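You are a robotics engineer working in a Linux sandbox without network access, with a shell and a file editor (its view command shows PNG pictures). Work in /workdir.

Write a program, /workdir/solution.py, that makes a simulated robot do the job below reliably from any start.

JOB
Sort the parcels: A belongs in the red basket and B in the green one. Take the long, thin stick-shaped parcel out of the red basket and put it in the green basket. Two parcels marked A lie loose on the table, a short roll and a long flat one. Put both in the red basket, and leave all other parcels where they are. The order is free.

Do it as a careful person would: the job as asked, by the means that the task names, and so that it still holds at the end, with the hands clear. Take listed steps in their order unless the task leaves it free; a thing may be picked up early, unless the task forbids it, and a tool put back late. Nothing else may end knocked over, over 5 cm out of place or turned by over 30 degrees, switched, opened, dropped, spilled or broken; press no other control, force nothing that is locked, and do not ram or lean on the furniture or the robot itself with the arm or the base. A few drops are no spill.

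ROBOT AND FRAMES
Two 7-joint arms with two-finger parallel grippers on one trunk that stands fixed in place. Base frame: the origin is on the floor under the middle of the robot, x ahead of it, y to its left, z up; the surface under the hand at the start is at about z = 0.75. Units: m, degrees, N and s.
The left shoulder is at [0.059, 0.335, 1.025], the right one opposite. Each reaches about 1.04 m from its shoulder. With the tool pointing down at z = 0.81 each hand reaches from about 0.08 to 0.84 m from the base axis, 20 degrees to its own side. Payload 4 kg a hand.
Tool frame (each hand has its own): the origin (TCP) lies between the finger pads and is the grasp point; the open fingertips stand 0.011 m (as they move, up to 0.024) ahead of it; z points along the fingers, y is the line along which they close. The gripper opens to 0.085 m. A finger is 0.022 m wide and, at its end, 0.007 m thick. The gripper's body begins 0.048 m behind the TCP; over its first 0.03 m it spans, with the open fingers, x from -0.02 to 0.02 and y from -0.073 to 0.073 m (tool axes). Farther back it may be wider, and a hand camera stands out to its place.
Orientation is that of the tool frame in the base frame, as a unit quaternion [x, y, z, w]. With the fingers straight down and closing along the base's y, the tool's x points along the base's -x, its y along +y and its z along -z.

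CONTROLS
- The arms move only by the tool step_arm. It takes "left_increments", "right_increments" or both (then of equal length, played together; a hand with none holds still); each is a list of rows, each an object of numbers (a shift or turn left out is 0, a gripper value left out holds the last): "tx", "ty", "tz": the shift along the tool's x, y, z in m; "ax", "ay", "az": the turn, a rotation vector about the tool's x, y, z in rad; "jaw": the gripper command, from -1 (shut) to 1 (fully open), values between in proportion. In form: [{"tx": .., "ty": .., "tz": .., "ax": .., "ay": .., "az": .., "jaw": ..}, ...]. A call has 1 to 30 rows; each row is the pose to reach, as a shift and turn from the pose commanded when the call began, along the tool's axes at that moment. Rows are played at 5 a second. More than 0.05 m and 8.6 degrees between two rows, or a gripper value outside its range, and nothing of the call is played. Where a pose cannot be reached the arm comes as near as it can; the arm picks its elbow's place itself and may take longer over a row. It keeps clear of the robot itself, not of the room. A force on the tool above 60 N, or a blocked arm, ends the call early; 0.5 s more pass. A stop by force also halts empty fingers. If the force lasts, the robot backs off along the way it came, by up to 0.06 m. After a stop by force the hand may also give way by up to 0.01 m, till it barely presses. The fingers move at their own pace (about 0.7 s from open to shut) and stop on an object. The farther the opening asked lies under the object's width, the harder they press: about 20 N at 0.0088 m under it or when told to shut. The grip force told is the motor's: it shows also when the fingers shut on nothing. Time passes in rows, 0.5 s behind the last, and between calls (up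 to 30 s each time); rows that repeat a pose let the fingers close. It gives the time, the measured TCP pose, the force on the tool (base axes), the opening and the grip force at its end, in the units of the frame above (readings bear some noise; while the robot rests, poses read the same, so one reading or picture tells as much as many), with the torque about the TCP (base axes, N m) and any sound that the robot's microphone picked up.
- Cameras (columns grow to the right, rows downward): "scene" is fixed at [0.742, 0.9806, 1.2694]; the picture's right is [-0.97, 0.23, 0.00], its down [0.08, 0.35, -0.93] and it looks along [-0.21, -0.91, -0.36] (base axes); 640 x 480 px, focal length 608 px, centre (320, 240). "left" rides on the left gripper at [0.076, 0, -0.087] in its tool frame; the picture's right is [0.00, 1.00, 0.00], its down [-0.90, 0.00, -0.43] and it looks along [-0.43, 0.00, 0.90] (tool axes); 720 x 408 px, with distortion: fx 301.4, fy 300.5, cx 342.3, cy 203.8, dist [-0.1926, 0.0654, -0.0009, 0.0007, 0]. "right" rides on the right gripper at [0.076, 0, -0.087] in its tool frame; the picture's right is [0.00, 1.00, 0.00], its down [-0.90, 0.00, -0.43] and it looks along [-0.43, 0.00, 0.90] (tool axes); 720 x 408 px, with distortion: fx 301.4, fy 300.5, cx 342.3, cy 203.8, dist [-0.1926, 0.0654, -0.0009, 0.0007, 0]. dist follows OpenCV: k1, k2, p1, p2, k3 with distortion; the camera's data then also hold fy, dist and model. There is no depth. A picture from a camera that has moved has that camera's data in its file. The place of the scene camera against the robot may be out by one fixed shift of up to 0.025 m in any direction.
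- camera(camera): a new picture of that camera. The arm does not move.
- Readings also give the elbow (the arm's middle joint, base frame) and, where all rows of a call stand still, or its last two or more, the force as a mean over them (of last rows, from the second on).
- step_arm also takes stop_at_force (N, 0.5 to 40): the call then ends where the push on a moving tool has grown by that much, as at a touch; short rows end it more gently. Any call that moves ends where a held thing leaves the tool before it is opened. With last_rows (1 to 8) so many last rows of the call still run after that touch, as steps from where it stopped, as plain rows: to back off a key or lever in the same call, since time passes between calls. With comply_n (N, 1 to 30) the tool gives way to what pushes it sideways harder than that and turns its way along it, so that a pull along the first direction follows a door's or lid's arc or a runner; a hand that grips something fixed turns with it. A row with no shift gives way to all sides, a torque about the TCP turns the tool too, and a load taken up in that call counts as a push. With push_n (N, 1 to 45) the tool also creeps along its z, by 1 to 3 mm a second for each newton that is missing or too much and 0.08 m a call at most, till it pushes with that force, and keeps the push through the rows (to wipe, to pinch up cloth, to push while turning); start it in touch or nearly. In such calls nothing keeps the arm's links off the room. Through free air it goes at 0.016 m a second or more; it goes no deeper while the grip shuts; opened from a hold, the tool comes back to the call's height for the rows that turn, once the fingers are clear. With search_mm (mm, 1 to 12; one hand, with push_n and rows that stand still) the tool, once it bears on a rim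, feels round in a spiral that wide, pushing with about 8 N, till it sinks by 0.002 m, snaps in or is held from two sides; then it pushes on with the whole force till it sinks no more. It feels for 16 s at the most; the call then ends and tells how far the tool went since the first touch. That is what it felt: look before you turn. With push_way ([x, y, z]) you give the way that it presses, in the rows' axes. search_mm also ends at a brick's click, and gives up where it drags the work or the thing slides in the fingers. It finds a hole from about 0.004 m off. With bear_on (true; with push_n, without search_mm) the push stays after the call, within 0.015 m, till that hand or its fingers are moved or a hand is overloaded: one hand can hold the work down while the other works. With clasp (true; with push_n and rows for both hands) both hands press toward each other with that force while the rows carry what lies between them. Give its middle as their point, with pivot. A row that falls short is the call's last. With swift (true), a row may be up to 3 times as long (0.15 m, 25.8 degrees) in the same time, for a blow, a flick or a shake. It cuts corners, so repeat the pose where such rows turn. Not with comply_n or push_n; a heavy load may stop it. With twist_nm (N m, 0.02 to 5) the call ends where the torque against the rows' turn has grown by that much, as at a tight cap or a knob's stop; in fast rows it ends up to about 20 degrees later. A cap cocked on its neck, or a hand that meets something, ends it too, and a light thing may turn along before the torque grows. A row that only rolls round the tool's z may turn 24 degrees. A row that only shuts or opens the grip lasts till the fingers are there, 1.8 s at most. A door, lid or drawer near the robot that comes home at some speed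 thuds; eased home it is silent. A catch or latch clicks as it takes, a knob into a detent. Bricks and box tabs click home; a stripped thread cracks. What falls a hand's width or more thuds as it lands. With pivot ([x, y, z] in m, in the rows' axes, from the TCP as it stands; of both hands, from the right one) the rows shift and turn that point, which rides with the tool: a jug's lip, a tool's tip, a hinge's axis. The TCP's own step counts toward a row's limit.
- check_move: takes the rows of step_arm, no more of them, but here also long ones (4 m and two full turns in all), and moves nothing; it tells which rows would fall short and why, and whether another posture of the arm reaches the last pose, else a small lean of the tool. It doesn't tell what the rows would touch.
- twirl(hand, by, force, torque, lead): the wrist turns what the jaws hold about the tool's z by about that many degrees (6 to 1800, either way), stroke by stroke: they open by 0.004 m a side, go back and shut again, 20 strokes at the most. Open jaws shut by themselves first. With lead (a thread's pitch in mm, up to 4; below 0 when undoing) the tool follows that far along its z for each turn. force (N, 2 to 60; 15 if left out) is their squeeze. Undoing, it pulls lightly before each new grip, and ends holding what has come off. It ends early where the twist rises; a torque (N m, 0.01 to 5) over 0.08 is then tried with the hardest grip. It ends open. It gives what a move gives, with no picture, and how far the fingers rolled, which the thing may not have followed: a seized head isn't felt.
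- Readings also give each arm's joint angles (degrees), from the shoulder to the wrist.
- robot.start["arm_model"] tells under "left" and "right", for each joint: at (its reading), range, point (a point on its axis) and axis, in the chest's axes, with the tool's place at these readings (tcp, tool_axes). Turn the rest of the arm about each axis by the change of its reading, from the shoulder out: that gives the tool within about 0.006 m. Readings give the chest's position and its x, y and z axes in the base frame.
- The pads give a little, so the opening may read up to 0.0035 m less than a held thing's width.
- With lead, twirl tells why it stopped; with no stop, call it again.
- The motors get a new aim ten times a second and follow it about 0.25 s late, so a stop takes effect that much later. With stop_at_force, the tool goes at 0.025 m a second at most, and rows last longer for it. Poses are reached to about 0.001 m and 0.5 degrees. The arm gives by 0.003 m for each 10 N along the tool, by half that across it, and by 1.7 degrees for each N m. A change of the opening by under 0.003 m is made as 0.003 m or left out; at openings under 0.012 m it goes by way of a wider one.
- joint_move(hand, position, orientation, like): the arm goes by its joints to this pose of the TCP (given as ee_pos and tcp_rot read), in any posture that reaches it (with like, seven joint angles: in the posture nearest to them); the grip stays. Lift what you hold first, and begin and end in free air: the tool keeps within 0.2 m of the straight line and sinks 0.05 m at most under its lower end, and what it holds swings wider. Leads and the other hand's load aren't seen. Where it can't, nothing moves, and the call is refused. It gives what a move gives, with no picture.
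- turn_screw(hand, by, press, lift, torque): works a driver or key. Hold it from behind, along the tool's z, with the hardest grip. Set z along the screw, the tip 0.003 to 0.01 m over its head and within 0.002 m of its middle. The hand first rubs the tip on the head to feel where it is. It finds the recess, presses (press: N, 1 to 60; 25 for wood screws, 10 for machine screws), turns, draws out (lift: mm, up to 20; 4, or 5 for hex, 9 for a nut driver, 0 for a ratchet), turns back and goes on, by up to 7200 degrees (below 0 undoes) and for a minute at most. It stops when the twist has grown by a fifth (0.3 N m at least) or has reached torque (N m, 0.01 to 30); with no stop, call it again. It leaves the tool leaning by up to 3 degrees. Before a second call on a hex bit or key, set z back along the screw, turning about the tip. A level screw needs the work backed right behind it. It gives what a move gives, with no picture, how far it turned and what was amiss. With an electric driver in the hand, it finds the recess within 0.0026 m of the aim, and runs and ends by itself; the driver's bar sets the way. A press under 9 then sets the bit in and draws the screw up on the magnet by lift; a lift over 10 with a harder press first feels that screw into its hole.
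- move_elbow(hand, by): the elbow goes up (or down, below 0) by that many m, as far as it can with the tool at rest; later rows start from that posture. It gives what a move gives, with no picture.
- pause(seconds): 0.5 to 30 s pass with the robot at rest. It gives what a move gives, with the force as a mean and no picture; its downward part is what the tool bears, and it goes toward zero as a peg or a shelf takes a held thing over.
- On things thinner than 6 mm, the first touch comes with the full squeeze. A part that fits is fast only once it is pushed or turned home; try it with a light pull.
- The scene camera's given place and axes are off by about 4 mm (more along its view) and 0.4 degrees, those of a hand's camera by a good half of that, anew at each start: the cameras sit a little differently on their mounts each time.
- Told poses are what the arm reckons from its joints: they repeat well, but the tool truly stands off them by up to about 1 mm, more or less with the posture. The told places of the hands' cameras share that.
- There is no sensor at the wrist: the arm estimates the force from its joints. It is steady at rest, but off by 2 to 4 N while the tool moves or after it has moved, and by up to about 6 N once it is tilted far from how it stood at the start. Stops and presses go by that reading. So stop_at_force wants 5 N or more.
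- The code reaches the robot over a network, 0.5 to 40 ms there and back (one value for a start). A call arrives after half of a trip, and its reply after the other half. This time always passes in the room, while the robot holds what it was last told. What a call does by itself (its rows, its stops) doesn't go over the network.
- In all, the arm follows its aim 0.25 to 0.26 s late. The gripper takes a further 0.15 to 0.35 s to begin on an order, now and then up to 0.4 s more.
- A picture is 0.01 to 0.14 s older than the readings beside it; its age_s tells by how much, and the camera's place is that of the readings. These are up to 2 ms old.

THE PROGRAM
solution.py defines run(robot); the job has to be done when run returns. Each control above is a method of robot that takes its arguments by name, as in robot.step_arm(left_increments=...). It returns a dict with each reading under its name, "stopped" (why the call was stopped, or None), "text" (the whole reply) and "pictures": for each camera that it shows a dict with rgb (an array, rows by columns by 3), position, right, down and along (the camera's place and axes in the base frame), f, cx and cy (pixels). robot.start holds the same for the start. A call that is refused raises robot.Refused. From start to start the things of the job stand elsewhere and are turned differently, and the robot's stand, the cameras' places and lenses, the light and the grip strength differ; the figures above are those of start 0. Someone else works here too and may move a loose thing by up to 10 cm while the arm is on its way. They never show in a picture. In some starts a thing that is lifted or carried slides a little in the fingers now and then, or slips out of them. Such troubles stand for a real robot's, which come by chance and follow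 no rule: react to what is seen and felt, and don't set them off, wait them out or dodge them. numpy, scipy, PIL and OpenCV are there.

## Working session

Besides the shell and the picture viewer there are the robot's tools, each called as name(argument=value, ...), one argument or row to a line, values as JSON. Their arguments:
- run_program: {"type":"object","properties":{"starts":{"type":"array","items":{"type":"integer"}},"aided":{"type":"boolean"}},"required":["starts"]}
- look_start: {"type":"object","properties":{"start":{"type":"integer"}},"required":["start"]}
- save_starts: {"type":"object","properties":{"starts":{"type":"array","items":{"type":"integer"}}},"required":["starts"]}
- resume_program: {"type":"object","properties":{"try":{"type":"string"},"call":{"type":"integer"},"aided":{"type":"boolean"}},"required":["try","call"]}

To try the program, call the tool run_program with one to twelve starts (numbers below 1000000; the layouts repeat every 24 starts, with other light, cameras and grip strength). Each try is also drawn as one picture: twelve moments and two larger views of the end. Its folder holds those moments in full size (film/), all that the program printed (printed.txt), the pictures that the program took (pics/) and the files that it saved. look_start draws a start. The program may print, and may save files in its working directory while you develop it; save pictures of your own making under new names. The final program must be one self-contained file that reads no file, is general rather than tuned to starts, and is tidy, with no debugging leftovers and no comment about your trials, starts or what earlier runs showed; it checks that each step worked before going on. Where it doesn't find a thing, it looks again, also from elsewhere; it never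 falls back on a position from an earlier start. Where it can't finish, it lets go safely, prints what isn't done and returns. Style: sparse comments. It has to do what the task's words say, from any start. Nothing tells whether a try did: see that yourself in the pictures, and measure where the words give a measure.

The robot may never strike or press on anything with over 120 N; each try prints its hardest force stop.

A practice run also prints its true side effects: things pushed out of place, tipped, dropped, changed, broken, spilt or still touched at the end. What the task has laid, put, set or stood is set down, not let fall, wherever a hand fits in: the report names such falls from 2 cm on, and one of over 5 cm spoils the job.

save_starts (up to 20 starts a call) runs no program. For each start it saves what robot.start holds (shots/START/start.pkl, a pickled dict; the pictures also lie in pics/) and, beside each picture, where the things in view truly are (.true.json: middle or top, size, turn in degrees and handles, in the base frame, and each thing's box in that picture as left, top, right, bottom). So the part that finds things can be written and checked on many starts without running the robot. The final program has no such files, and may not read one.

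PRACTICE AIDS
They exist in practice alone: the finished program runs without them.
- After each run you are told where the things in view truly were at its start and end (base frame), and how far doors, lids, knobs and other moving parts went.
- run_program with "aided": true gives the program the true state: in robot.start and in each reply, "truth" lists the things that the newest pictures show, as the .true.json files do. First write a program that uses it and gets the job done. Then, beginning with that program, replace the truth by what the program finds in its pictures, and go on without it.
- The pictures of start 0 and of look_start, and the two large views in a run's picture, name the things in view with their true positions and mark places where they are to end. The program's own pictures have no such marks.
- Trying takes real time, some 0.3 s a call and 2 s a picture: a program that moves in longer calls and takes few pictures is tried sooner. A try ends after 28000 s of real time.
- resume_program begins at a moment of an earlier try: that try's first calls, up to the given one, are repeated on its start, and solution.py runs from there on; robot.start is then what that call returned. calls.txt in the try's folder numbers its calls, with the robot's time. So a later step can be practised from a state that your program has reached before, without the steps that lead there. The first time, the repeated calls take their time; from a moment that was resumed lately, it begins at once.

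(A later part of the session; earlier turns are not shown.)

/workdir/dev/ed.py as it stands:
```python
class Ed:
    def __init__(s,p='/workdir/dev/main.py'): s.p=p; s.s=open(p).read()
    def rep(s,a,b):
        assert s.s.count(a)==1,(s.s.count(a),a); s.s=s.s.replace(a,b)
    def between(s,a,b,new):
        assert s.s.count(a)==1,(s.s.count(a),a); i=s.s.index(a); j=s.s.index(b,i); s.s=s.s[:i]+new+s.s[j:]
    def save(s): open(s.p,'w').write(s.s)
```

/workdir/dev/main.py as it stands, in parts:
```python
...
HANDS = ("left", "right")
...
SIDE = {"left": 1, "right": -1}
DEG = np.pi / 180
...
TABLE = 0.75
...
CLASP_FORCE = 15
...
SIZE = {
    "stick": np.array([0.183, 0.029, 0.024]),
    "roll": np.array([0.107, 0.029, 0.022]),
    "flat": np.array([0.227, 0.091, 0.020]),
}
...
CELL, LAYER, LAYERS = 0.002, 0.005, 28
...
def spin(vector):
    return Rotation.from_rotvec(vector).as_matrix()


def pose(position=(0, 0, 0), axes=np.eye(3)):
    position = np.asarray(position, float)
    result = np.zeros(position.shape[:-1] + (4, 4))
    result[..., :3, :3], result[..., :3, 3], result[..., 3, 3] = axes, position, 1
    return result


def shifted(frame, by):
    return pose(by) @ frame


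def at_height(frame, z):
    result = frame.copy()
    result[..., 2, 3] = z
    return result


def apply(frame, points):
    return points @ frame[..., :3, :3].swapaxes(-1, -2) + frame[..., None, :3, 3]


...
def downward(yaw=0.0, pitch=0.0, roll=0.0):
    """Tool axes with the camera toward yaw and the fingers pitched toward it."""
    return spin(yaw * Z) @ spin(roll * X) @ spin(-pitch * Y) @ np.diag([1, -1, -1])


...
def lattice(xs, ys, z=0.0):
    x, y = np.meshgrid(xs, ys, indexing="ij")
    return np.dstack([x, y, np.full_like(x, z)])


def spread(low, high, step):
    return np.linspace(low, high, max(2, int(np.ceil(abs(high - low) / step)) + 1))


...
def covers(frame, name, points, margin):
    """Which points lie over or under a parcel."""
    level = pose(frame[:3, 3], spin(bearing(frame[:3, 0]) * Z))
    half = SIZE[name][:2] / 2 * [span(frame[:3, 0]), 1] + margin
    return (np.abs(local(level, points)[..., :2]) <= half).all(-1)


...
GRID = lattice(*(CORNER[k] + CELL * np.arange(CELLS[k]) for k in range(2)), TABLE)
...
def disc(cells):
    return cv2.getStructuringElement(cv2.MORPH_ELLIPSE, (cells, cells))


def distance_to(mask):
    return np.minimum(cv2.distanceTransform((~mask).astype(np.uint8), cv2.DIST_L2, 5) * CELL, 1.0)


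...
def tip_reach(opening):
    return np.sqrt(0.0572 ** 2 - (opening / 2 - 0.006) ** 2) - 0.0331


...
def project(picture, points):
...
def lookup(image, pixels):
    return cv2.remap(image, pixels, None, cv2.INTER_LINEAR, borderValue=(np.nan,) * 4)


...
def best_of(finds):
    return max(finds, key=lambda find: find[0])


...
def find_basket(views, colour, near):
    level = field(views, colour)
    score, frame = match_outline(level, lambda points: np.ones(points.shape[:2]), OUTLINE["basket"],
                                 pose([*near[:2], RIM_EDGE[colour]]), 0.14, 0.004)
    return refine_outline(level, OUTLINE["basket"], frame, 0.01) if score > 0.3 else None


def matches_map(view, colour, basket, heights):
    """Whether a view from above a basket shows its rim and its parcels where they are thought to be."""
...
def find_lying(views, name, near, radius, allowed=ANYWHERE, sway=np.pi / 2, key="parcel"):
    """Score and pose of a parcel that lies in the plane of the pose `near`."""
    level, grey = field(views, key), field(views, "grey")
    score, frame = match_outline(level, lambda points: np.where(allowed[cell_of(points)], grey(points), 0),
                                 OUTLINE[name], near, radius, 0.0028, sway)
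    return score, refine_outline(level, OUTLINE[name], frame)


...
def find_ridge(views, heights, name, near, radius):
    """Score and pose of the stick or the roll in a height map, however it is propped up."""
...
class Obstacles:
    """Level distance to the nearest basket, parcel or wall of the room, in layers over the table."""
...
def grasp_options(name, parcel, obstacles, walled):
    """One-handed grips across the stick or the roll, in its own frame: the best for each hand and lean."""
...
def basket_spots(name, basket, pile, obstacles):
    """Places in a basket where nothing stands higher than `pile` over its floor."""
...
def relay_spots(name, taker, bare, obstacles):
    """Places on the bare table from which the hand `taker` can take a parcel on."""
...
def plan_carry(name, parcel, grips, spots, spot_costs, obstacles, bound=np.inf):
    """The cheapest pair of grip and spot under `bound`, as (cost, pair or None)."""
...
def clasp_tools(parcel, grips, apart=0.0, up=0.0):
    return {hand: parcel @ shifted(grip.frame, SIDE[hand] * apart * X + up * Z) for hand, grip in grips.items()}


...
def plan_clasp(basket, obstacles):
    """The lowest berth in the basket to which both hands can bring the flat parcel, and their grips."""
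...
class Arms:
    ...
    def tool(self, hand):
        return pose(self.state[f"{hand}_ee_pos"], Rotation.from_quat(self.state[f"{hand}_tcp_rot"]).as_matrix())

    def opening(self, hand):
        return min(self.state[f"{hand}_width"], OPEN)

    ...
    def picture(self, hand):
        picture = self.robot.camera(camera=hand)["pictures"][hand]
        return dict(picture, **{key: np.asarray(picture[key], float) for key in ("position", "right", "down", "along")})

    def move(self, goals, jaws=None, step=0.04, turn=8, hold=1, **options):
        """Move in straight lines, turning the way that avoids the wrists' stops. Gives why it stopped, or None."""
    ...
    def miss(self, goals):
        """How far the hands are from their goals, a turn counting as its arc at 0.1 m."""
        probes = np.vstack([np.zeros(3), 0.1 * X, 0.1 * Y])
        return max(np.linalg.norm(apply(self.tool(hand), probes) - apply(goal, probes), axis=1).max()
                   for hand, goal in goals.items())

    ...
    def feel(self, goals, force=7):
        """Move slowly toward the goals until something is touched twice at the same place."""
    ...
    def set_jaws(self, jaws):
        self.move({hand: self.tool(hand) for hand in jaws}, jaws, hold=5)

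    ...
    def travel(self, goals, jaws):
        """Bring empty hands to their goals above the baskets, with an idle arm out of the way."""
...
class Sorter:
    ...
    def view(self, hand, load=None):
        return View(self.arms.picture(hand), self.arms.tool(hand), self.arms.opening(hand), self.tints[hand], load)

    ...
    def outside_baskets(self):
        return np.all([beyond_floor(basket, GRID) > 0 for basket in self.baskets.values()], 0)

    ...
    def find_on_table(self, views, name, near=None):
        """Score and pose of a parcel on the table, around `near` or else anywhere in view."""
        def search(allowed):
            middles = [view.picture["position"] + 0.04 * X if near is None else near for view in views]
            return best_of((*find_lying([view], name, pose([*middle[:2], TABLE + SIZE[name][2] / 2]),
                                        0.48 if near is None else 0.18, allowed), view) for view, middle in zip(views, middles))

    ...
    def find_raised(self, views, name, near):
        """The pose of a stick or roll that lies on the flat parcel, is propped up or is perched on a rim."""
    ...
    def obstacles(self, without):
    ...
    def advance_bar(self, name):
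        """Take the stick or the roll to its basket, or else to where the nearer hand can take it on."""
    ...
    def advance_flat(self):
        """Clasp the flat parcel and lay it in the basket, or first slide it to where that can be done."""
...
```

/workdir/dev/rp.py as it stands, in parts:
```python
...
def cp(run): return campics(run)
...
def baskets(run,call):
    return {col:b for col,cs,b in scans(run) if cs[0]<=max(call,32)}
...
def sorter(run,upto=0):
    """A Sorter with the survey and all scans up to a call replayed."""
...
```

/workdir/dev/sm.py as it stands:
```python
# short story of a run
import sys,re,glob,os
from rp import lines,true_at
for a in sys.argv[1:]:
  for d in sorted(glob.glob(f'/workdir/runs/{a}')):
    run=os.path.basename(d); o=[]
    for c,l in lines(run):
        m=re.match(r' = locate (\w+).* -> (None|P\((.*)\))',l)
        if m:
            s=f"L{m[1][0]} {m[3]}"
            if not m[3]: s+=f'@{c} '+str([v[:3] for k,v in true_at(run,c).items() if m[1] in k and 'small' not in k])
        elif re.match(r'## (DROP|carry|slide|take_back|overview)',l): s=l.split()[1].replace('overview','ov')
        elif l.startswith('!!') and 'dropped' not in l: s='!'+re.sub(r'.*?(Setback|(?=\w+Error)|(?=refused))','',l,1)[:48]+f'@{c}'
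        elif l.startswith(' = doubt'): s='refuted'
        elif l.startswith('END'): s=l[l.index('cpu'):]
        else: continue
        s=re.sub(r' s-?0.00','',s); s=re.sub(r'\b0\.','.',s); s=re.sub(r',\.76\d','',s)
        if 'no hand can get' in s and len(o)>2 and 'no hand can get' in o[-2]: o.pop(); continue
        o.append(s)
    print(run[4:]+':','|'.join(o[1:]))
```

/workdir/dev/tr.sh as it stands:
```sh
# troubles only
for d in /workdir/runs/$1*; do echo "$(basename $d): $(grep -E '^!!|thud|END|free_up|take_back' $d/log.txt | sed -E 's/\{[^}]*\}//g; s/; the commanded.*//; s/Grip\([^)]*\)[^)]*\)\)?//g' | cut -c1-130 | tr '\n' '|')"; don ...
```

run_program(
  starts=[1,7,11,19,21,22],
  aided=true,
)

```text
start 1: the program ran to its end; ended at 881 s after 516 calls; force stops 0; side effects: parcel roll was dropped, not set down; short roll parcel was let fall 15 cm into its place; picture: runs/032_start1/film.png
truly, at the start (base frame, m): thin stick parcel middle [0.794, 0.134, 0.766], turned -20.0 degrees; green basket top [0.802, -0.244, 0.754], turned -72.0 degrees; long flat parcel middle [0.484, 0.158, 0.76], turned -169.0 degrees; red basket top [0.813, 0.195, 0.754], turned -91.0 degrees; short roll parcel middle [0.487, -0.098, 0.761], turned -47.0 degrees
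truly, at the end (base frame, m): thin stick parcel middle [0.797, -0.313, 0.766], turned -30.0 degrees; green basket top [0.802, -0.244, 0.754], turned -72.0 degrees; long flat parcel middle [0.767, 0.202, 0.786], turned -79.0 degrees; red basket top [0.815, 0.196, 0.754], turned -91.0 degrees; short roll parcel middle [0.71, 0.129, 0.765], turned -96.0 degrees
truly, parts that move: right drawer of the table slides from 0 (shut) to 310 (open) mm: 0 at the start, 0 to 0 on the way, 0 at the end; left drawer of the table slides from 0 (shut) to 310 (open) mm: 0 at the start, 0 to 0 on the way, 0 at the end
All three parcels are in their baskets.

start 7: the program ran to its end; ended at 528 s after 322 calls; force stops 0; side effects: none; picture: runs/032_start7/film.png
truly, at the start (base frame, m): thin stick parcel middle [0.744, 0.134, 0.766], turned -20.0 degrees; green basket top [0.549, -0.285, 0.754], turned 5.0 degrees; long flat parcel middle [0.463, 0.312, 0.76], turned -36.0 degrees; red basket top [0.763, 0.195, 0.754], turned -91.0 degrees; short roll parcel middle [0.45, -0.012, 0.761], turned -126.0 degrees; parcel 2041 4531 middle [0.449, -0.235, 0.775], turned 9.0 degrees; green basket middle [0.549, -0.285, 0.81], turned 5.0 degrees; parcel 4253 8915 middle [0.459, -0.35, 0.771], turned 2.0 degrees
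truly, at the end (base frame, m): thin stick parcel middle [0.577, -0.283, 0.766], turned -90.0 degrees; green basket top [0.549, -0.285, 0.754], turned 5.0 degrees; long flat parcel middle [0.697, 0.203, 0.786], turned -90.0 degrees; red basket top [0.763, 0.195, 0.754], turned -91.0 degrees; short roll parcel middle [0.704, 0.149, 0.765], turned 160.0 degrees; parcel 4253 8915 middle [0.459, -0.35, 0.771], turned 2.0 degrees; green basket middle [0.549, -0.285, 0.81], turned 5.0 degrees; parcel 2041 4531 middle [0.449, -0.235, 0.775], turned 9.0 degrees
truly, parts that move: right drawer of the table slides from 0 (shut) to 310 (open) mm: 0 at the start, 0 to 0 on the way, 0 at the end; left drawer of the table slides from 0 (shut) to 310 (open) mm: 0 at the start, 0 to 0 on the way, 0 at the end
All three parcels are in their baskets.

start 11: the program ran to its end; ended at 369 s after 220 calls; force stops 0; side effects: parcel roll was dropped, not set down; short roll parcel was let fall 15 cm into its place; picture: runs/032_start11/film.png
truly, at the start (base frame, m): thin stick parcel middle [0.694, 0.184, 0.766], turned -20.0 degrees; green basket top [0.703, -0.402, 0.754], turned 76.0 degrees; long flat parcel middle [0.406, 0.199, 0.76], turned 150.0 degrees; red basket top [0.713, 0.245, 0.754], turned -91.0 degrees; short roll parcel middle [0.323, -0.164, 0.761], turned 60.0 degrees; square parcel middle [0.648, 0.126, 0.77], turned -96.0 degrees; small flat parcel middle [0.63, 0.313, 0.761], turned -109.0 degrees; red basket middle [0.713, 0.245, 0.81], turned -91.0 degrees
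truly, at the end (base frame, m): thin stick parcel middle [0.708, -0.334, 0.769], turned 20.0 degrees; long flat parcel middle [0.655, 0.25, 0.787], turned 92.0 degrees; red basket top [0.713, 0.245, 0.754], turned -91.0 degrees; short roll parcel middle [0.603, 0.156, 0.765], turned 81.0 degrees; parcel 2041 4531 middle [0.624, -0.479, 0.775], turned 81.0 degrees; green basket middle [0.702, -0.4, 0.81], turned 77.0 degrees; small flat parcel middle [0.63, 0.313, 0.761], turned -109.0 degrees; parcel 4253 8915 middle [0.736, -0.506, 0.771], turned 74.0 degrees
All three parcels are in their baskets.

start 19: the program ran to its end; ended at 660 s after 382 calls; force stops 0; side effects: parcel roll was dropped, not set down; short roll parcel was let fall 11 cm into its place; picture: runs/032_start19/film.png
truly, at the start (base frame, m): thin stick parcel middle [0.744, 0.084, 0.766], turned -20.0 degrees; green basket top [0.864, -0.398, 0.754], turned 74.0 degrees; long flat parcel middle [0.519, 0.362, 0.76], turned -139.0 degrees; red basket top [0.763, 0.145, 0.754], turned -91.0 degrees; short roll parcel middle [0.446, -0.335, 0.761], turned -84.0 degrees; small flat parcel middle [0.68, 0.213, 0.761], turned -109.0 degrees
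truly, at the end (base frame, m): thin stick parcel middle [0.895, -0.343, 0.766], turned -149.0 degrees; green basket top [0.863, -0.397, 0.754], turned 74.0 degrees; long flat parcel middle [0.704, 0.151, 0.787], turned -93.0 degrees; red basket top [0.769, 0.146, 0.754], turned -91.0 degrees; short roll parcel middle [0.657, 0.048, 0.765], turned 89.0 degrees
truly, parts that move: left drawer of the table slides from 0 (shut) to 310 (open) mm: 0 at the start, 0 to 0 on the way, 0 at the end
All three parcels are in their baskets.

start 21: the program ran to its end; ended at 614 s after 399 calls; force stops 0; side effects: parcel roll was dropped, not set down; short roll parcel was let fall 12 cm into its place; picture: runs/032_start21/film.png
truly, at the start (base frame, m): thin stick parcel middle [0.744, 0.134, 0.766], turned -20.0 degrees; green basket top [0.873, -0.214, 0.754], turned 82.0 degrees; long flat parcel middle [0.445, 0.163, 0.76], turned -174.0 degrees; red basket top [0.763, 0.195, 0.754], turned -91.0 degrees; short roll parcel middle [0.551, -0.2, 0.761], turned -84.0 degrees
truly, at the end (base frame, m): thin stick parcel middle [0.871, -0.178, 0.769], turned -170.0 degrees; long flat parcel middle [0.707, 0.21, 0.787], turned -86.0 degrees; red basket top [0.762, 0.195, 0.754], turned -91.0 degrees; short roll parcel middle [0.678, 0.048, 0.786], turned -18.0 degrees
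truly, parts that move: right drawer of the table slides from 0 (shut) to 310 (open) mm: 0 at the start, 0 to 0 on the way, 0 at the end; left drawer of the table slides from 0 (shut) to 310 (open) mm: 0 at the start, 0 to 0 on the way, 0 at the end
All three parcels are in their baskets.

start 22: the program ran to its end; ended at 450 s after 244 calls; force stops 0; side effects: parcel roll was dropped, not set down; short roll parcel was let fall 15 cm into its place; picture: runs/032_start22/film.png
truly, at the start (base frame, m): thin stick parcel middle [0.744, 0.134, 0.766], turned -20.0 degrees; green basket top [0.752, -0.225, 0.754], turned 0.0 degrees; long flat parcel middle [0.49, 0.566, 0.76], turned -80.0 degrees; red basket top [0.763, 0.195, 0.754], turned -91.0 degrees; short roll parcel middle [0.49, -0.176, 0.761], turned 65.0 degrees; parcel 2041 4531 middle [0.657, -0.167, 0.775], turned 4.0 degrees; small flat parcel middle [0.68, 0.263, 0.761], turned -109.0 degrees; parcel 4253 8915 middle [0.657, -0.282, 0.771], turned -3.0 degrees
truly, at the end (base frame, m): thin stick parcel middle [0.78, -0.218, 0.769], turned -110.0 degrees; green basket top [0.752, -0.225, 0.754], turned 0.0 degrees; long flat parcel middle [0.702, 0.199, 0.789], turned -93.0 degrees; red basket top [0.763, 0.195, 0.754], turned -91.0 degrees; short roll parcel middle [0.659, 0.156, 0.769], turned 67.0 degrees; parcel 4253 8915 middle [0.657, -0.282, 0.771], turned -3.0 degrees
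All three parcels are in their baskets.
```

```bash
cd /workdir/dev; for r in 023_start66 029_start20; do grep -E "^   mv.*left the tool" ../runs/$r/log.txt | sed -E 's/\{[^}]*\}//g; s/ F\[.* w/ w/; s/ j\[.*//' | cut -c1-120; done; grep -B3 -A1 "call 182" ../runs/029_start20/log.txt | sed -E 's/\{[^}]*\}//g; s/ F\[.* w/ w/; s/ j\[[^]]*\]//' | cut -c1-160; python3 -W ignore sm.py '032*' | sed "s/('the fingers did not get hold of it') call [0-9]*/EMPTY/g; s/('stopped in row[^@]*/SLIP/g; s/('it has moved') call [0-9]*/MOVED/g; s/('the fingers did not get round it') call [0-9]*/BLOCKED/g"
```

```text
   mv 55 114.7  None  -> T(0.783,-0.413,0.933 y40 l20) w0.0 g25.7
   mv 180 316.8   -> T(0.653,0.161,0.901 y-20 l0) w0.0 g20.7
   mv 180 316.8   -> T(0.653,0.161,0.901 y-20 l0) w0.0 g20.7 stopped in row 7 (left hand): the held thing left the tool; the commanded pose is now the 
   mv 181 321.9   -> T(0.655,0.160,0.800 y-20 l0) was asked; the 
   mv 182 322.9   -> T(0.655,0.160,0.800 y-20 l0) was asked; the c
!! set_down left T(0.655,0.160,0.780 y-20 l0) Setback('it slipped from the fingers') call 182
## withdraw  call 182
   mv 183 324.4  None  -> T(0.654,0.159,0.935 y-20 l0) w0.0 g20.9 
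start1: Ls .798,.131 y-19|carry|DROP|Ls .850,.104 y-19|slide|Ls .829,.137 y-19|carry|DROP|Ls .853,.070,.786 y-1 s-.20|carry|!SLIP@124|Ls .859,.111 y-31|slide|Ls .824,.130 y-33|carry|Ls .532,-.019 y-60|carry|!BLOCKED@192|Ls .545,-.106 y-61|carry|Ls .797,-.317 y-30|Lr .489,-.103 y-48|carry|!('it slipped from the fingers') call 256@256|Lr .548,-.032 y-75|carry|!('it slipped from the fingers') call 283@283|Lr .420,-.058 y-74|carry|!SLIP@309|Lr .498,-.032 y-75|carry|!SLIP@331|Lr .502,-.024 y-62|carry|Lr .537,-.024 y-75|carry|DROP|Lr .619,.078 y-62|carry|!SLIP@396|Lr .628,.114 y69|carry|!SLIP@418|Lr .610,.094 y72|carry|DROP|Lr .709,.129 y80|Lf .485,.156 y11|slide|Lf .575,.224 y86|slide|Lf .579,.226 y-82|carry_flat|Lf .773,.187,.823 y-81|cpu 93 MB 278
start11: Ls .697,.179 y-19|carry|DROP|Ls .575,.032 y-10|carry|DROP|Ls .621,-.119 y12|carry|Ls .708,-.336 y20|Lr .324,-.168 y60|carry|Lr .422,-.084 y-70|carry|DROP|Lr .603,.152 y84|Lf .409,.196 y-30|slide|Lf .457,.227 y-88|carry_flat|Lf .659,.243,.787 y-88|cpu 49 MB 264
start19: Ls .742,.080 y-19|carry|DROP|Ls .611,.087,.871 y-36|carry|DROP|Ls .746,.093 y-32|carry|Ls .515,.086 y-75|carry|!SLIP@123|Ls .611,.067 y88|slide|!MOVED@148|Ls .606,.067 y-91|slide|Ls .502,.062 y-92|carry|!SLIP@192|Ls .587,-.065 y81|carry|Ls .897,-.342 y31|Lr .448,-.334 y-84|carry|Lr .456,-.147 y90|carry|DROP|Lr .568,-.036 y53|carry|DROP|ov|Lr .653,.047 y-87 s0.25|Lf .518,.360 y41|slide|Lf .519,.229 y87|carry_flat|Lf .700,.145,.787 y86|cpu 87 MB 284
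start21: Ls .745,.132 y-19|carry|DROP|Ls .758,.149 y-39|carry|DROP|Ls .738,.125 y-34|carry|Ls .453,-.035 y-89|carry|Ls .869,-.178 y10|Lr .549,-.202 y-84|carry|DROP|ov|ov|ov|Lr .676,.048,.786 y-23 s0.36|Lf .446,.161 y6|slide|Lf .514,.223 y80|carry_flat|Lf .708,.205,.787 y-88|cpu 115 MB 270
start22: Ls .744,.135 y-19|carry|DROP|Ls .589,.084 y82|slide|Ls .574,.096 y84|slide|Ls .519,.112 y78|carry|DROP|Ls .474,.078 y92|carry|Ls .781,-.218 y70|Lr .490,-.177 y65|carry|!SLIP@161|Lr .438,-.151 y74|carry|DROP|Lr .659,.161 y68|Lf .489,.567 y-80|slide|Lf .515,.229 y87|carry_flat|Lf .699,.196,.787 y85|cpu 58 MB 270
start7: Ls .745,.133 y-19|carry|!SLIP@38|Ls .738,.132 y-23|carry|DROP|Ls .763,.140 y-13|carry|DROP|Ls .537,.075 y-89|carry|Ls .578,-.285 y-91|Lr .452,-.014 y54|carry|Lr .514,-.018 y28|carry|!SLIP@191|Lr .511,-.024 y48|carry|DROP|Lr .563,.025 y62|carry|!SLIP@239|Lr .510,.046 y56|carry|Lr .705,.149 y-20|Lf .465,.313 y-36|slide|Lf .516,.229 y-91|carry_flat|Lf .698,.200,.787 y-92|cpu 69 MB 268
```

```bash
cd /workdir/dev && python3 - <<'E'
from ed import Ed
e=Ed()
e.between('''    def feel(self, goals, force=7):''','''    def set_jaws(''','''    def feel(self, goals, force=7):
        """Move slowly toward the goals until something is touched twice at the same place or a load is lost."""
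        touched, openings = None, {hand: self.opening(hand) for hand in goals}
        for _ in range(4):
            if not self.move(goals, step=0.005, stop_at_force=force) or self.miss(goals) < 0.002:
                break
            lost = any(self.opening(hand) < openings[hand] - 0.012 for hand in goals)
            if lost or touched and self.miss(touched) < 0.002:
                break
            touched = {hand: self.tool(hand) for hand in goals}

''')
e.save()
E
cat > t25.py <<'E'
from rp import *
import ast,traceback,warnings
src=open('main.py').read(); t=ast.parse(src)
used=[n.id for n in ast.walk(t) if isinstance(n,ast.Name) and isinstance(n.ctx,ast.Load)]+[n.attr for n in ast.walk(t) if isinstance(n,ast.Attribute) and isinstance(n.ctx,ast.Load)]
print('unused',[n.name for n in ast.walk(t) if isinstance(n,(ast.FunctionDef,ast.ClassDef)) and n.name not in used],{n.id for n in ast.walk(t) if isinstance(n,ast.Name) and n.id not in used})
for f in ast.walk(t):
    if isinstance(f,ast.FunctionDef):
        u={n.id for n in ast.walk(f) if isinstance(n,ast.Name) and isinstance(n.ctx,ast.Load)}
        x=({n.id for n in ast.walk(f) if isinstance(n,ast.Name)}|{a.arg for a in f.args.args})-u-{'_','self'}
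        if x: print(f.name,x)
print('longest',max(map(len,src.split('\n'))),sum(len(l)>120 for l in src.split('\n')))
run='031_start84'; S=sorter(run); ob=S.obstacles('roll'); full=M.Obstacles(S.baskets.values(),np.full(M.CELLS,.13,np.float32),S.arms.room)
far=M.pose([1.1,0,.762]); roll=S.parcels['roll']; Z0=np.zeros(M.CELLS,np.float32)
v=view(run,sorted(cp(run))[0]); blind=view(run,sorted(cp(run))[0]); blind.colour[:]=np.nan
def T(n,f):
    try: f(); print(n,'ok',end='; ')
    except M.Setback as e: print(n,'setback',end='; ')
    except Exception: print(n,traceback.format_exc()[-300:])
g=M.grasp_options('roll',roll,ob,None)
T('relay',lambda:M.plan_carry('roll',roll,g,*M.relay_spots('roll','left',Z0,ob),ob))
T('relayfull',lambda:M.plan_carry('roll',roll,g,*M.relay_spots('roll','left',S.bare,full),full))
T('bspots',lambda:M.plan_carry('roll',roll,g,*M.basket_spots('roll',S.baskets['red'],0,full),full))
T('clasp',lambda:M.plan_clasp(S.baskets['red'],full))
T('ridge',lambda:M.find_ridge([blind],Z0,'roll',far[:3,3],.18))
T('lying',lambda:S.find_on_table([blind],'roll',far[:3,3]))
T('raised',lambda:S.find_raised([blind]*5,'stick',S.parcels['flat'][:3,3]))
T('raised corner',lambda:S.find_raised([v]*5,'stick',np.array([.05,-1.,.76])))
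T('basket',lambda:M.find_basket([blind],'red',far[:3,3]))
S.parcels['roll']=far; T('far roll',lambda:S.advance_bar('roll'))
S.parcels['flat']=far; T('far flat',lambda:S.advance_flat())
E
python3 t25.py 2>&1 | cut -c1-400
```

```text
unused ['run', '__init__', '__init__', '__init__', '__init__'] {'OTHER', 'summed', '_'}
stereo_heights {'summed'}
survey {'count'}
longest 130 17
relay ok; relayfull ok; bspots ok; clasp setback; ridge ok; lying ok; raised ok; raised corner ok; basket ok; far roll setback; far flat setback; 
```

```bash
cd /workdir/dev && python3 - <<'E'
from ed import Ed
e=Ed()
e.rep('OTHER = {"left": "right", "right": "left"}\n','')
e.rep('count, labels, stats, _ = cv2.connectedComponentsWithStats(wood)','_, labels, stats, _ = cv2.connectedComponentsWithStats(wood)')
e.save()
E
awk 'length>120{print NR": "$0}' main.py; grep -n "# " main.py | cut -c1-130
```

```text
410:         samples = [lookup(texture, project(view.picture, points + height * Z)) for view, texture in zip(views, textures)]
630:     points = apply(pose(basket[:3, 3], spin(square * Z)), lattice(spread(-0.04, 0.04, 0.005), spread(-0.08, 0.08, 0.004)))
632:     spots = np.concatenate([at_height(spots, TABLE + SIZE["flat"][2] / 2 + rest) for rest in np.arange(0.0055, 0.09, LAYER)])
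658:     for via, angle in itertools.product([goal[:3, 3], *(parcel[:3, 3] + detours)], (turn, turn - np.copysign(np.pi, turn))):
670:         frames.append(pose(contacts - axes @ (-0.009 * np.sign(pitch), 0.006 * np.sign(roll), tip_reach(opening)), axes))
771:             count = max(count, np.linalg.norm(change[:3]) / step, (np.linalg.norm(change[3:6]) + abs(change[6])) / DEG / turn)
778:                 frames = [pose(v[:3], spin(v[3:6]) @ downward(v[6])) for v in start + np.outer(parts[first:first + 30], change)]
781:                 increments[f"{hand}_increments"] = [dict(zip(("tx", "ty", "tz", "ax", "ay", "az"), row), **jaw) for row in rows]
923:         self.bare = np.minimum(self.inset - 0.02, distance_to(cv2.morphologyEx(wood, cv2.MORPH_CLOSE, disc(13)) == 0) + 0.02)
972:                                         0.48 if near is None else 0.18, allowed), view) for view, middle in zip(views, middles))
1015:         score, frame = find_ridge(views, heights * (self.outside_baskets() | reaches_rim & (heights > 0.08)), name, near, 0.18)
1121:         if not matches_map(view, colour, basket, self.contents[colour][1] * ~covers(self.parcels[name], name, GRID, 0.01)):
1243:         leans = itertools.product(range(0, 360, 15), (0, -8, 8, -17, 17, -28, 28, 40), (0, -8, 8, -17, 17, -28, 28, -38, 38))
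1283:         stopped = arms.move({hand: change @ arms.tool(hand) for hand in HANDS}, step=step, hold=3, clasp=True, push_n=CLASP_FORCE)
1298:                 arms.move({hand: shifted(arms.tool(hand), 0.006 * SIDE[hand] * parcel[:3, 0]) for hand in HANDS}, step=0.001)
1303:         arms.travel(clasp_tools(self.parcels["flat"], grips, 0.012, 0.11), {hand: grips[hand].opening for hand in HANDS})
1342:         if parcel[:3, 0] @ berth[:3, 0] > np.cos(12 * DEG) and costs[0] < costs.min() + 0.8 + 0.5 * self.failures["slide"]:
56:# Geometry
166:# The robot's shape and reach
223:    # At a nearly straight wrist the elbow's swing stands in for the forearm's twist.
231:# Pictures
346:            # The running maximum from outside fills in glints.
439:    # Bare wood and basket floor show how far the camera's mount throws the heights off.
463:# Planning
708:        # Where a parcel starts near something it may stay as near, but not come much nearer.
741:# Motion
746:        self.room = np.ones(CELLS)  # level distance to the room's walls
867:# The job
878:    # Looking
921:        # Walls may stand along every edge of the table but the near one.
992:        # Looking from the side away from a basket shows what its rim overhangs.
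1016:        # The edges of the baskets and of the flat parcel throw up false ridges, but these have no outline.
1043:        # What has lain in the basket at every scan can be the stick, but not the roll.
1130:        # Stereo rounds off the parcels' edges.
1137:    # Handling
1225:                # The parcel turns a little less than the fingertips do.
1235:            # Pressed fingers count as holding, so leaving the parcel may end this move early.
1264:        # Out of a crowded basket the easiest grip counts; on the table a further stop has to pay off.
```

```bash
cd /workdir/dev && cp main.py main_v7.py && python3 - <<'E'
from ed import Ed
e=Ed()
e.rep('''        samples = [lookup(texture, project(view.picture, points + height * Z)) for view, texture in zip(views, textures)]
''','''        plane = points + height * Z
        samples = [lookup(texture, project(view.picture, plane)) for view, texture in zip(views, textures)]
''')
e.rep('''    points = apply(pose(basket[:3, 3], spin(square * Z)), lattice(spread(-0.04, 0.04, 0.005), spread(-0.08, 0.08, 0.004)))
''','''    points = apply(pose(basket[:3, 3], spin(square * Z)),
                   lattice(spread(-0.04, 0.04, 0.005), spread(-0.08, 0.08, 0.004)))
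''')
e.rep('''    spots = np.concatenate([at_height(spots, TABLE + SIZE["flat"][2] / 2 + rest) for rest in np.arange(0.0055, 0.09, LAYER)])
''','''    rests = TABLE + np.arange(0.0055, 0.09, LAYER)
    spots = np.concatenate([at_height(spots, rest + SIZE["flat"][2] / 2) for rest in rests])
''')
e.rep('''    for via, angle in itertools.product([goal[:3, 3], *(parcel[:3, 3] + detours)], (turn, turn - np.copysign(np.pi, turn))):
''','''    vias = [goal[:3, 3], *(parcel[:3, 3] + detours)]
    for via, angle in itertools.product(vias, (turn, turn - np.copysign(np.pi, turn))):
''')
e.rep('''        frames.append(pose(contacts - axes @ (-0.009 * np.sign(pitch), 0.006 * np.sign(roll), tip_reach(opening)), axes))
''','''        tip = (-0.009 * np.sign(pitch), 0.006 * np.sign(roll), tip_reach(opening))
        frames.append(pose(contacts - axes @ tip, axes))
''')
e.rep('''            count = max(count, np.linalg.norm(change[:3]) / step, (np.linalg.norm(change[3:6]) + abs(change[6])) / DEG / turn)
''','''            degrees = (np.linalg.norm(change[3:6]) + abs(change[6])) / DEG
            count = max(count, np.linalg.norm(change[:3]) / step, degrees / turn)
''')
e.rep('''                frames = [pose(v[:3], spin(v[3:6]) @ downward(v[6])) for v in start + np.outer(parts[first:first + 30], change)]
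''','''                frames = [pose(v[:3], spin(v[3:6]) @ downward(v[6]))
                          for v in start + np.outer(parts[first:first + 30], change)]
''')
e.rep('''dict(zip(("tx", "ty", "tz", "ax", "ay", "az"), row), **jaw)''','''dict(zip(ROW_KEYS, row), **jaw)''')
e.rep('''OPEN = 0.085
''','''OPEN = 0.085
ROW_KEYS = ("tx", "ty", "tz", "ax", "ay", "az")
''')
e.rep('''        self.bare = np.minimum(self.inset - 0.02, distance_to(cv2.morphologyEx(wood, cv2.MORPH_CLOSE, disc(13)) == 0) + 0.02)
''','''        covered = cv2.morphologyEx(wood, cv2.MORPH_CLOSE, disc(13)) == 0
        self.bare = np.minimum(self.inset - 0.02, distance_to(covered) + 0.02)
''')
e.between('''        def search(allowed):''','''        free = self.near_table & self.outside_baskets()''','''        def search(allowed):
            finds = []
            for view in views:
                middle, radius = (view.picture["position"] + 0.04 * X, 0.48) if near is None else (near, 0.18)
                plane = pose([*middle[:2], TABLE + SIZE[name][2] / 2])
                finds.append((*find_lying([view], name, plane, radius, allowed), view))
            return best_of(finds)

''')
e.rep('''        score, frame = find_ridge(views, heights * (self.outside_baskets() | reaches_rim & (heights > 0.08)), name, near, 0.18)
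''','''        allowed = self.outside_baskets() | (reaches_rim & (heights > 0.08))
        score, frame = find_ridge(views, heights * allowed, name, near, 0.18)
''')
e.rep('''        if not matches_map(view, colour, basket, self.contents[colour][1] * ~covers(self.parcels[name], name, GRID, 0.01)):
''','''        heights = self.contents[colour][1] * ~covers(self.parcels[name], name, GRID, 0.01)
        if not matches_map(view, colour, basket, heights):
''')
e.rep('''(0, -8, 8, -17, 17, -28, 28, 40), (0, -8, 8, -17, 17, -28, 28, -38, 38))''','''(0, -8, 8, -17, 17, -28, 28, 40),
                                  (0, -8, 8, -17, 17, -28, 28, -38, 38))''')
e.rep('''        stopped = arms.move({hand: change @ arms.tool(hand) for hand in HANDS}, step=step, hold=3, clasp=True, push_n=CLASP_FORCE)
''','''        goals = {hand: change @ arms.tool(hand) for hand in HANDS}
        stopped = arms.move(goals, step=step, hold=3, clasp=True, push_n=CLASP_FORCE)
''')
e.rep('''                arms.move({hand: shifted(arms.tool(hand), 0.006 * SIDE[hand] * parcel[:3, 0]) for hand in HANDS}, step=0.001)
''','''                wider = {hand: shifted(arms.tool(hand), 0.006 * SIDE[hand] * parcel[:3, 0]) for hand in HANDS}
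                arms.move(wider, step=0.001)
''')
e.rep('''        arms = self.arms
        arms.travel(clasp_tools(self.parcels["flat"], grips, 0.012, 0.11), {hand: grips[hand].opening for hand in HANDS})
''','''        arms, jaws = self.arms, {hand: grips[hand].opening for hand in HANDS}
        arms.travel(clasp_tools(self.parcels["flat"], grips, 0.012, 0.11), jaws)
''')
e.rep('''        if parcel[:3, 0] @ berth[:3, 0] > np.cos(12 * DEG) and costs[0] < costs.min() + 0.8 + 0.5 * self.failures["slide"]:
''','''        square = parcel[:3, 0] @ berth[:3, 0] > np.cos(12 * DEG)
        if square and costs[0] < costs.min() + 0.8 + 0.5 * self.failures["slide"]:
''')
e.save()
E
python3 t25.py 2>&1 | cut -c1-300; cp main.py ../solution.py; wc -l ../solution.py; grep -nE "open\(|truth|print\(|import " ../solution.py
```

```text
unused ['run', '__init__', '__init__', '__init__', '__init__'] {'summed', '_'}
stereo_heights {'summed'}
longest 120 0
relay ok; relayfull ok; bspots ok; clasp setback; ridge ok; lying ok; raised ok; raised corner ok; basket ok; far roll setback; far flat setback; 
1428 ../solution.py
7:import itertools
8:from collections import Counter, namedtuple
9:from contextlib import suppress
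10:from functools import partial
12:import cv2
13:import numpy as np
14:from scipy.spatial.transform import Rotation
1419:        print(f"Not done: no parcel was sorted, because {trouble}.")
1426:            print(f"Not done: the {name} parcel is not in the {HOME[name]} basket ({trouble}).")
1428:        print("All three parcels are in their baskets.")
```

run_program(
  starts=[87],
)

```text
start 87: the program ran to its end; ended at 328 s after 189 calls; force stops 0; side effects: none; picture: runs/033_start87/film.png
truly, at the start (base frame, m): thin stick parcel middle [0.694, 0.184, 0.766], turned -20.0 degrees; green basket top [0.78, -0.265, 0.754], turned 117.0 degrees; long flat parcel middle [0.401, 0.515, 0.76], turned 20.0 degrees; red basket top [0.713, 0.245, 0.754], turned -91.0 degrees; short roll parcel middle [0.476, 0.237, 0.761], turned 80.0 degrees; small flat parcel middle [0.63, 0.313, 0.761], turned -109.0 degrees; red basket middle [0.713, 0.245, 0.81], turned -91.0 degrees; square parcel middle [0.648, 0.126, 0.77], turned -96.0 degrees; big parcel middle [0.774, 0.297, 0.786], turned -92.0 degrees; left drawer of the table middle [0.498, 0.36, 0.655], slid to 0.0 (shut 0.0, open 0.31)
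truly, at the end (base frame, m): thin stick parcel middle [0.734, -0.207, 0.766], turned -120.0 degrees; green basket top [0.78, -0.265, 0.754], turned 117.0 degrees; long flat parcel middle [0.651, 0.252, 0.786], turned 93.0 degrees; red basket top [0.713, 0.245, 0.754], turned -91.0 degrees; small flat parcel middle [0.63, 0.313, 0.761], turned -109.0 degrees
truly, parts that move: left drawer of the table slides from 0 (shut) to 310 (open) mm: 0 at the start, 0 to 0 on the way, 0 at the end; right drawer of the table slides from 0 (shut) to 310 (open) mm: 0 at the start, 0 to 0 on the way, 0 at the end
All three parcels are in their baskets.
```

run_program(
  starts=[88,89,90,1211,2432,35045,470022,581001,692035,803020],
)

```text
start 88: the program ran to its end; ended at 370 s after 194 calls; force stops 0; side effects: none; picture: runs/034_start88/film.png
truly, at the start (base frame, m): thin stick parcel middle [0.694, 0.134, 0.766], turned -20.0 degrees; green basket top [0.851, -0.258, 0.754], turned -78.0 degrees; long flat parcel middle [0.41, 0.322, 0.76], turned -71.0 degrees; red basket top [0.713, 0.195, 0.754], turned -91.0 degrees; short roll parcel middle [0.543, -0.009, 0.761], turned -143.0 degrees; small flat parcel middle [0.63, 0.263, 0.761], turned -109.0 degrees; square parcel middle [0.648, 0.076, 0.77], turned -96.0 degrees; red basket middle [0.713, 0.195, 0.81], turned -91.0 degrees
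truly, at the end (base frame, m): thin stick parcel middle [0.848, -0.32, 0.766], turned -30.0 degrees; green basket top [0.851, -0.258, 0.754], turned -78.0 degrees; long flat parcel middle [0.651, 0.201, 0.787], turned -88.0 degrees; red basket top [0.713, 0.195, 0.754], turned -91.0 degrees; short roll parcel middle [0.658, 0.164, 0.765], turned 160.0 degrees; small flat parcel middle [0.63, 0.263, 0.761], turned -109.0 degrees
All three parcels are in their baskets.

start 89: the program ran to its end; ended at 299 s after 154 calls; force stops 0; side effects: none; picture: runs/034_start89/film.png
truly, at the start (base frame, m): thin stick parcel middle [0.744, 0.184, 0.766], turned -20.0 degrees; green basket top [0.842, -0.213, 0.754], turned -43.0 degrees; long flat parcel middle [0.508, 0.257, 0.76], turned -84.0 degrees; red basket top [0.763, 0.246, 0.754], turned -91.0 degrees; short roll parcel middle [0.457, 0.022, 0.761], turned -67.0 degrees
truly, at the end (base frame, m): thin stick parcel middle [0.87, -0.275, 0.766], turned 0.0 degrees; green basket top [0.842, -0.213, 0.754], turned -43.0 degrees; long flat parcel middle [0.707, 0.246, 0.787], turned -87.0 degrees; red basket top [0.763, 0.245, 0.754], turned -91.0 degrees; small flat parcel middle [0.68, 0.313, 0.761], turned -109.0 degrees
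All three parcels are in their baskets.

start 90: the program ran to its end; ended at 385 s after 200 calls; force stops 0; side effects: none; picture: runs/034_start90/film.png
truly, at the start (base frame, m): thin stick parcel middle [0.744, 0.084, 0.766], turned -20.0 degrees; green basket top [0.851, -0.465, 0.754], turned 133.0 degrees; long flat parcel middle [0.445, -0.091, 0.76], turned 46.0 degrees; red basket top [0.763, 0.145, 0.754], turned -91.0 degrees; short roll parcel middle [0.468, -0.377, 0.761], turned -21.0 degrees
truly, at the end (base frame, m): thin stick parcel middle [0.79, -0.411, 0.766], turned -140.0 degrees; green basket top [0.851, -0.465, 0.754], turned 133.0 degrees; long flat parcel middle [0.704, 0.159, 0.785], turned 92.0 degrees; red basket top [0.763, 0.145, 0.754], turned -91.0 degrees; short roll parcel middle [0.722, 0.102, 0.765], turned -30.0 degrees
truly, parts that move: right drawer of the table slides from 0 (shut) to 310 (open) mm: 0 at the start, 0 to 0 on the way, 0 at the end
All three parcels are in their baskets.

start 1211: the program ran to its end; ended at 305 s after 158 calls; force stops 0; side effects: none; picture: runs/034_start1211/film.png
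truly, at the start (base frame, m): thin stick parcel middle [0.694, 0.184, 0.766], turned -20.0 degrees; green basket top [0.703, -0.402, 0.754], turned 76.0 degrees; long flat parcel middle [0.406, 0.199, 0.76], turned 150.0 degrees; red basket top [0.713, 0.245, 0.754], turned -91.0 degrees; short roll parcel middle [0.323, -0.164, 0.761], turned 60.0 degrees; small flat parcel middle [0.63, 0.313, 0.761], turned -109.0 degrees; red basket middle [0.713, 0.245, 0.81], turned -91.0 degrees; square parcel middle [0.648, 0.126, 0.77], turned -96.0 degrees; big parcel middle [0.774, 0.297, 0.786], turned -92.0 degrees; tiny parcel middle [0.734, 0.119, 0.761], turned -2.0 degrees
truly, at the end (base frame, m): thin stick parcel middle [0.68, -0.345, 0.766], turned -80.0 degrees; long flat parcel middle [0.649, 0.245, 0.787], turned 86.0 degrees; red basket top [0.713, 0.245, 0.754], turned -91.0 degrees; short roll parcel middle [0.677, 0.2, 0.765], turned 150.0 degrees; parcel 2041 4531 middle [0.624, -0.481, 0.775], turned 81.0 degrees; green basket middle [0.703, -0.402, 0.81], turned 76.0 degrees; small flat parcel middle [0.63, 0.313, 0.761], turned -109.0 degrees; parcel 4253 8915 middle [0.736, -0.508, 0.771], turned 74.0 degrees
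All three parcels are in their baskets.

start 2432: the program ran to its end; ended at 333 s after 170 calls; force stops 0; side effects: none; picture: runs/034_start2432/film.png
truly, at the start (base frame, m): thin stick parcel middle [0.744, 0.084, 0.766], turned -20.0 degrees; long flat parcel middle [0.55, 0.315, 0.76], turned -87.0 degrees; red basket top [0.763, 0.145, 0.754], turned -91.0 degrees; short roll parcel middle [0.583, 0.032, 0.761], turned -81.0 degrees; small flat parcel middle [0.68, 0.213, 0.761], turned -109.0 degrees
truly, at the end (base frame, m): thin stick parcel middle [0.773, -0.507, 0.766], turned 170.0 degrees; long flat parcel middle [0.699, 0.145, 0.788], turned -89.0 degrees; red basket top [0.763, 0.145, 0.754], turned -91.0 degrees
truly, parts that move: right drawer of the table slides from 0 (shut) to 310 (open) mm: 0 at the start, 0 to 0 on the way, 0 at the end; left drawer of the table slides from 0 (shut) to 310 (open) mm: 0 at the start, 0 to 0 on the way, 0 at the end
All three parcels are in their baskets.

start 35045: the program ran to its end; ended at 382 s after 204 calls; force stops 0; side effects: none; picture: runs/034_start35045/film.png
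truly, at the start (base frame, m): thin stick parcel middle [0.744, 0.134, 0.766], turned -20.0 degrees; long flat parcel middle [0.473, 0.507, 0.76], turned 60.0 degrees; red basket top [0.763, 0.195, 0.754], turned -91.0 degrees; short roll parcel middle [0.678, -0.059, 0.761], turned 52.0 degrees; small flat parcel middle [0.68, 0.263, 0.761], turned -109.0 degrees
truly, at the end (base frame, m): thin stick parcel middle [0.696, -0.363, 0.766], turned -110.0 degrees; long flat parcel middle [0.703, 0.199, 0.787], turned 87.0 degrees; red basket top [0.763, 0.195, 0.754], turned -91.0 degrees; short roll parcel middle [0.706, 0.161, 0.765], turned 160.0 degrees
All three parcels are in their baskets.

start 470022: the program ran to its end; ended at 369 s after 194 calls; force stops 0; side effects: none; picture: runs/034_start470022/film.png
truly, at the start (base frame, m): thin stick parcel middle [0.794, 0.184, 0.766], turned -20.0 degrees; green basket top [0.902, -0.195, 0.754], turned -59.0 degrees; long flat parcel middle [0.473, 0.454, 0.76], turned -77.0 degrees; red basket top [0.813, 0.245, 0.754], turned -91.0 degrees; short roll parcel middle [0.58, 0.149, 0.761], turned 75.0 degrees; small flat parcel middle [0.73, 0.313, 0.761], turned -109.0 degrees
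truly, at the end (base frame, m): thin stick parcel middle [0.915, -0.2, 0.766], turned 20.0 degrees; green basket top [0.902, -0.195, 0.754], turned -59.0 degrees; long flat parcel middle [0.74, 0.251, 0.787], turned -90.0 degrees; red basket top [0.813, 0.245, 0.754], turned -91.0 degrees; short roll parcel middle [0.773, 0.203, 0.765], turned 150.0 degrees
truly, parts that move: right drawer of the table slides from 0 (shut) to 310 (open) mm: 0 at the start, 0 to 0 on the way, 0 at the end; left drawer of the table slides from 0 (shut) to 310 (open) mm: 0 at the start, 0 to 0 on the way, 0 at the end
All three parcels are in their baskets.

start 581001: the program ran to its end; ended at 310 s after 158 calls; force stops 0; side effects: none; picture: runs/034_start581001/film.png
truly, at the start (base frame, m): thin stick parcel middle [0.694, 0.084, 0.766], turned -20.0 degrees; green basket top [0.671, -0.537, 0.754], turned -92.0 degrees; long flat parcel middle [0.434, -0.14, 0.76], turned 101.0 degrees; red basket top [0.713, 0.145, 0.754], turned -91.0 degrees; short roll parcel middle [0.463, -0.506, 0.761], turned 95.0 degrees; square parcel middle [0.648, 0.026, 0.77], turned -96.0 degrees; red basket middle [0.713, 0.145, 0.81], turned -91.0 degrees; tiny parcel middle [0.734, 0.019, 0.761], turned -2.0 degrees; small flat parcel middle [0.63, 0.213, 0.761], turned -109.0 degrees; big parcel middle [0.774, 0.197, 0.786], turned -92.0 degrees; parcel 4253 8915 middle [0.618, -0.44, 0.771], turned -95.0 degrees; green basket middle [0.671, -0.537, 0.81], turned -92.0 degrees
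truly, at the end (base frame, m): thin stick parcel middle [0.664, -0.573, 0.766], turned -30.0 degrees; green basket top [0.671, -0.537, 0.754], turned -92.0 degrees; long flat parcel middle [0.65, 0.156, 0.786], turned 91.0 degrees; red basket top [0.713, 0.145, 0.754], turned -91.0 degrees; short roll parcel middle [0.681, 0.104, 0.765], turned 139.0 degrees; parcel 4253 8915 middle [0.618, -0.44, 0.771], turned -95.0 degrees; green basket middle [0.671, -0.537, 0.81], turned -92.0 degrees; parcel 2041 4531 middle [0.733, -0.445, 0.775], turned -88.0 degrees
All three parcels are in their baskets.

start 692035: the program ran to its end; ended at 341 s after 174 calls; force stops 0; side effects: none; picture: runs/034_start692035/film.png
truly, at the start (base frame, m): thin stick parcel middle [0.744, 0.084, 0.766], turned -20.0 degrees; green basket top [0.864, -0.398, 0.754], turned 74.0 degrees; long flat parcel middle [0.519, 0.362, 0.76], turned -139.0 degrees; red basket top [0.763, 0.145, 0.754], turned -91.0 degrees; short roll parcel middle [0.446, -0.335, 0.761], turned -84.0 degrees; small flat parcel middle [0.68, 0.213, 0.761], turned -109.0 degrees
truly, at the end (base frame, m): thin stick parcel middle [0.865, -0.377, 0.766], turned 180.0 degrees; long flat parcel middle [0.705, 0.15, 0.787], turned -87.0 degrees; red basket top [0.763, 0.145, 0.754], turned -91.0 degrees; short roll parcel middle [0.722, 0.1, 0.765], turned -30.0 degrees
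All three parcels are in their baskets.

start 803020: the program ran to its end; ended at 345 s after 184 calls; force stops 0; side effects: none; picture: runs/034_start803020/film.png
truly, at the start (base frame, m): thin stick parcel middle [0.744, 0.084, 0.766], turned -20.0 degrees; green basket top [0.689, -0.413, 0.754], turned 161.0 degrees; long flat parcel middle [0.488, 0.068, 0.76], turned -80.0 degrees; red basket top [0.763, 0.145, 0.754], turned -91.0 degrees; short roll parcel middle [0.427, -0.142, 0.761], turned -143.0 degrees; square parcel middle [0.698, 0.026, 0.77], turned -96.0 degrees; small flat parcel middle [0.68, 0.213, 0.761], turned -109.0 degrees; red basket middle [0.763, 0.145, 0.81], turned -91.0 degrees
truly, at the end (base frame, m): thin stick parcel middle [0.64, -0.412, 0.766], turned -70.0 degrees; green basket top [0.689, -0.413, 0.754], turned 161.0 degrees; long flat parcel middle [0.703, 0.152, 0.786], turned -88.0 degrees; red basket top [0.763, 0.145, 0.754], turned -91.0 degrees; short roll parcel middle [0.721, 0.102, 0.765], turned -30.0 degrees; green basket middle [0.689, -0.413, 0.81], turned 161.0 degrees
All three parcels are in their baskets.
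```

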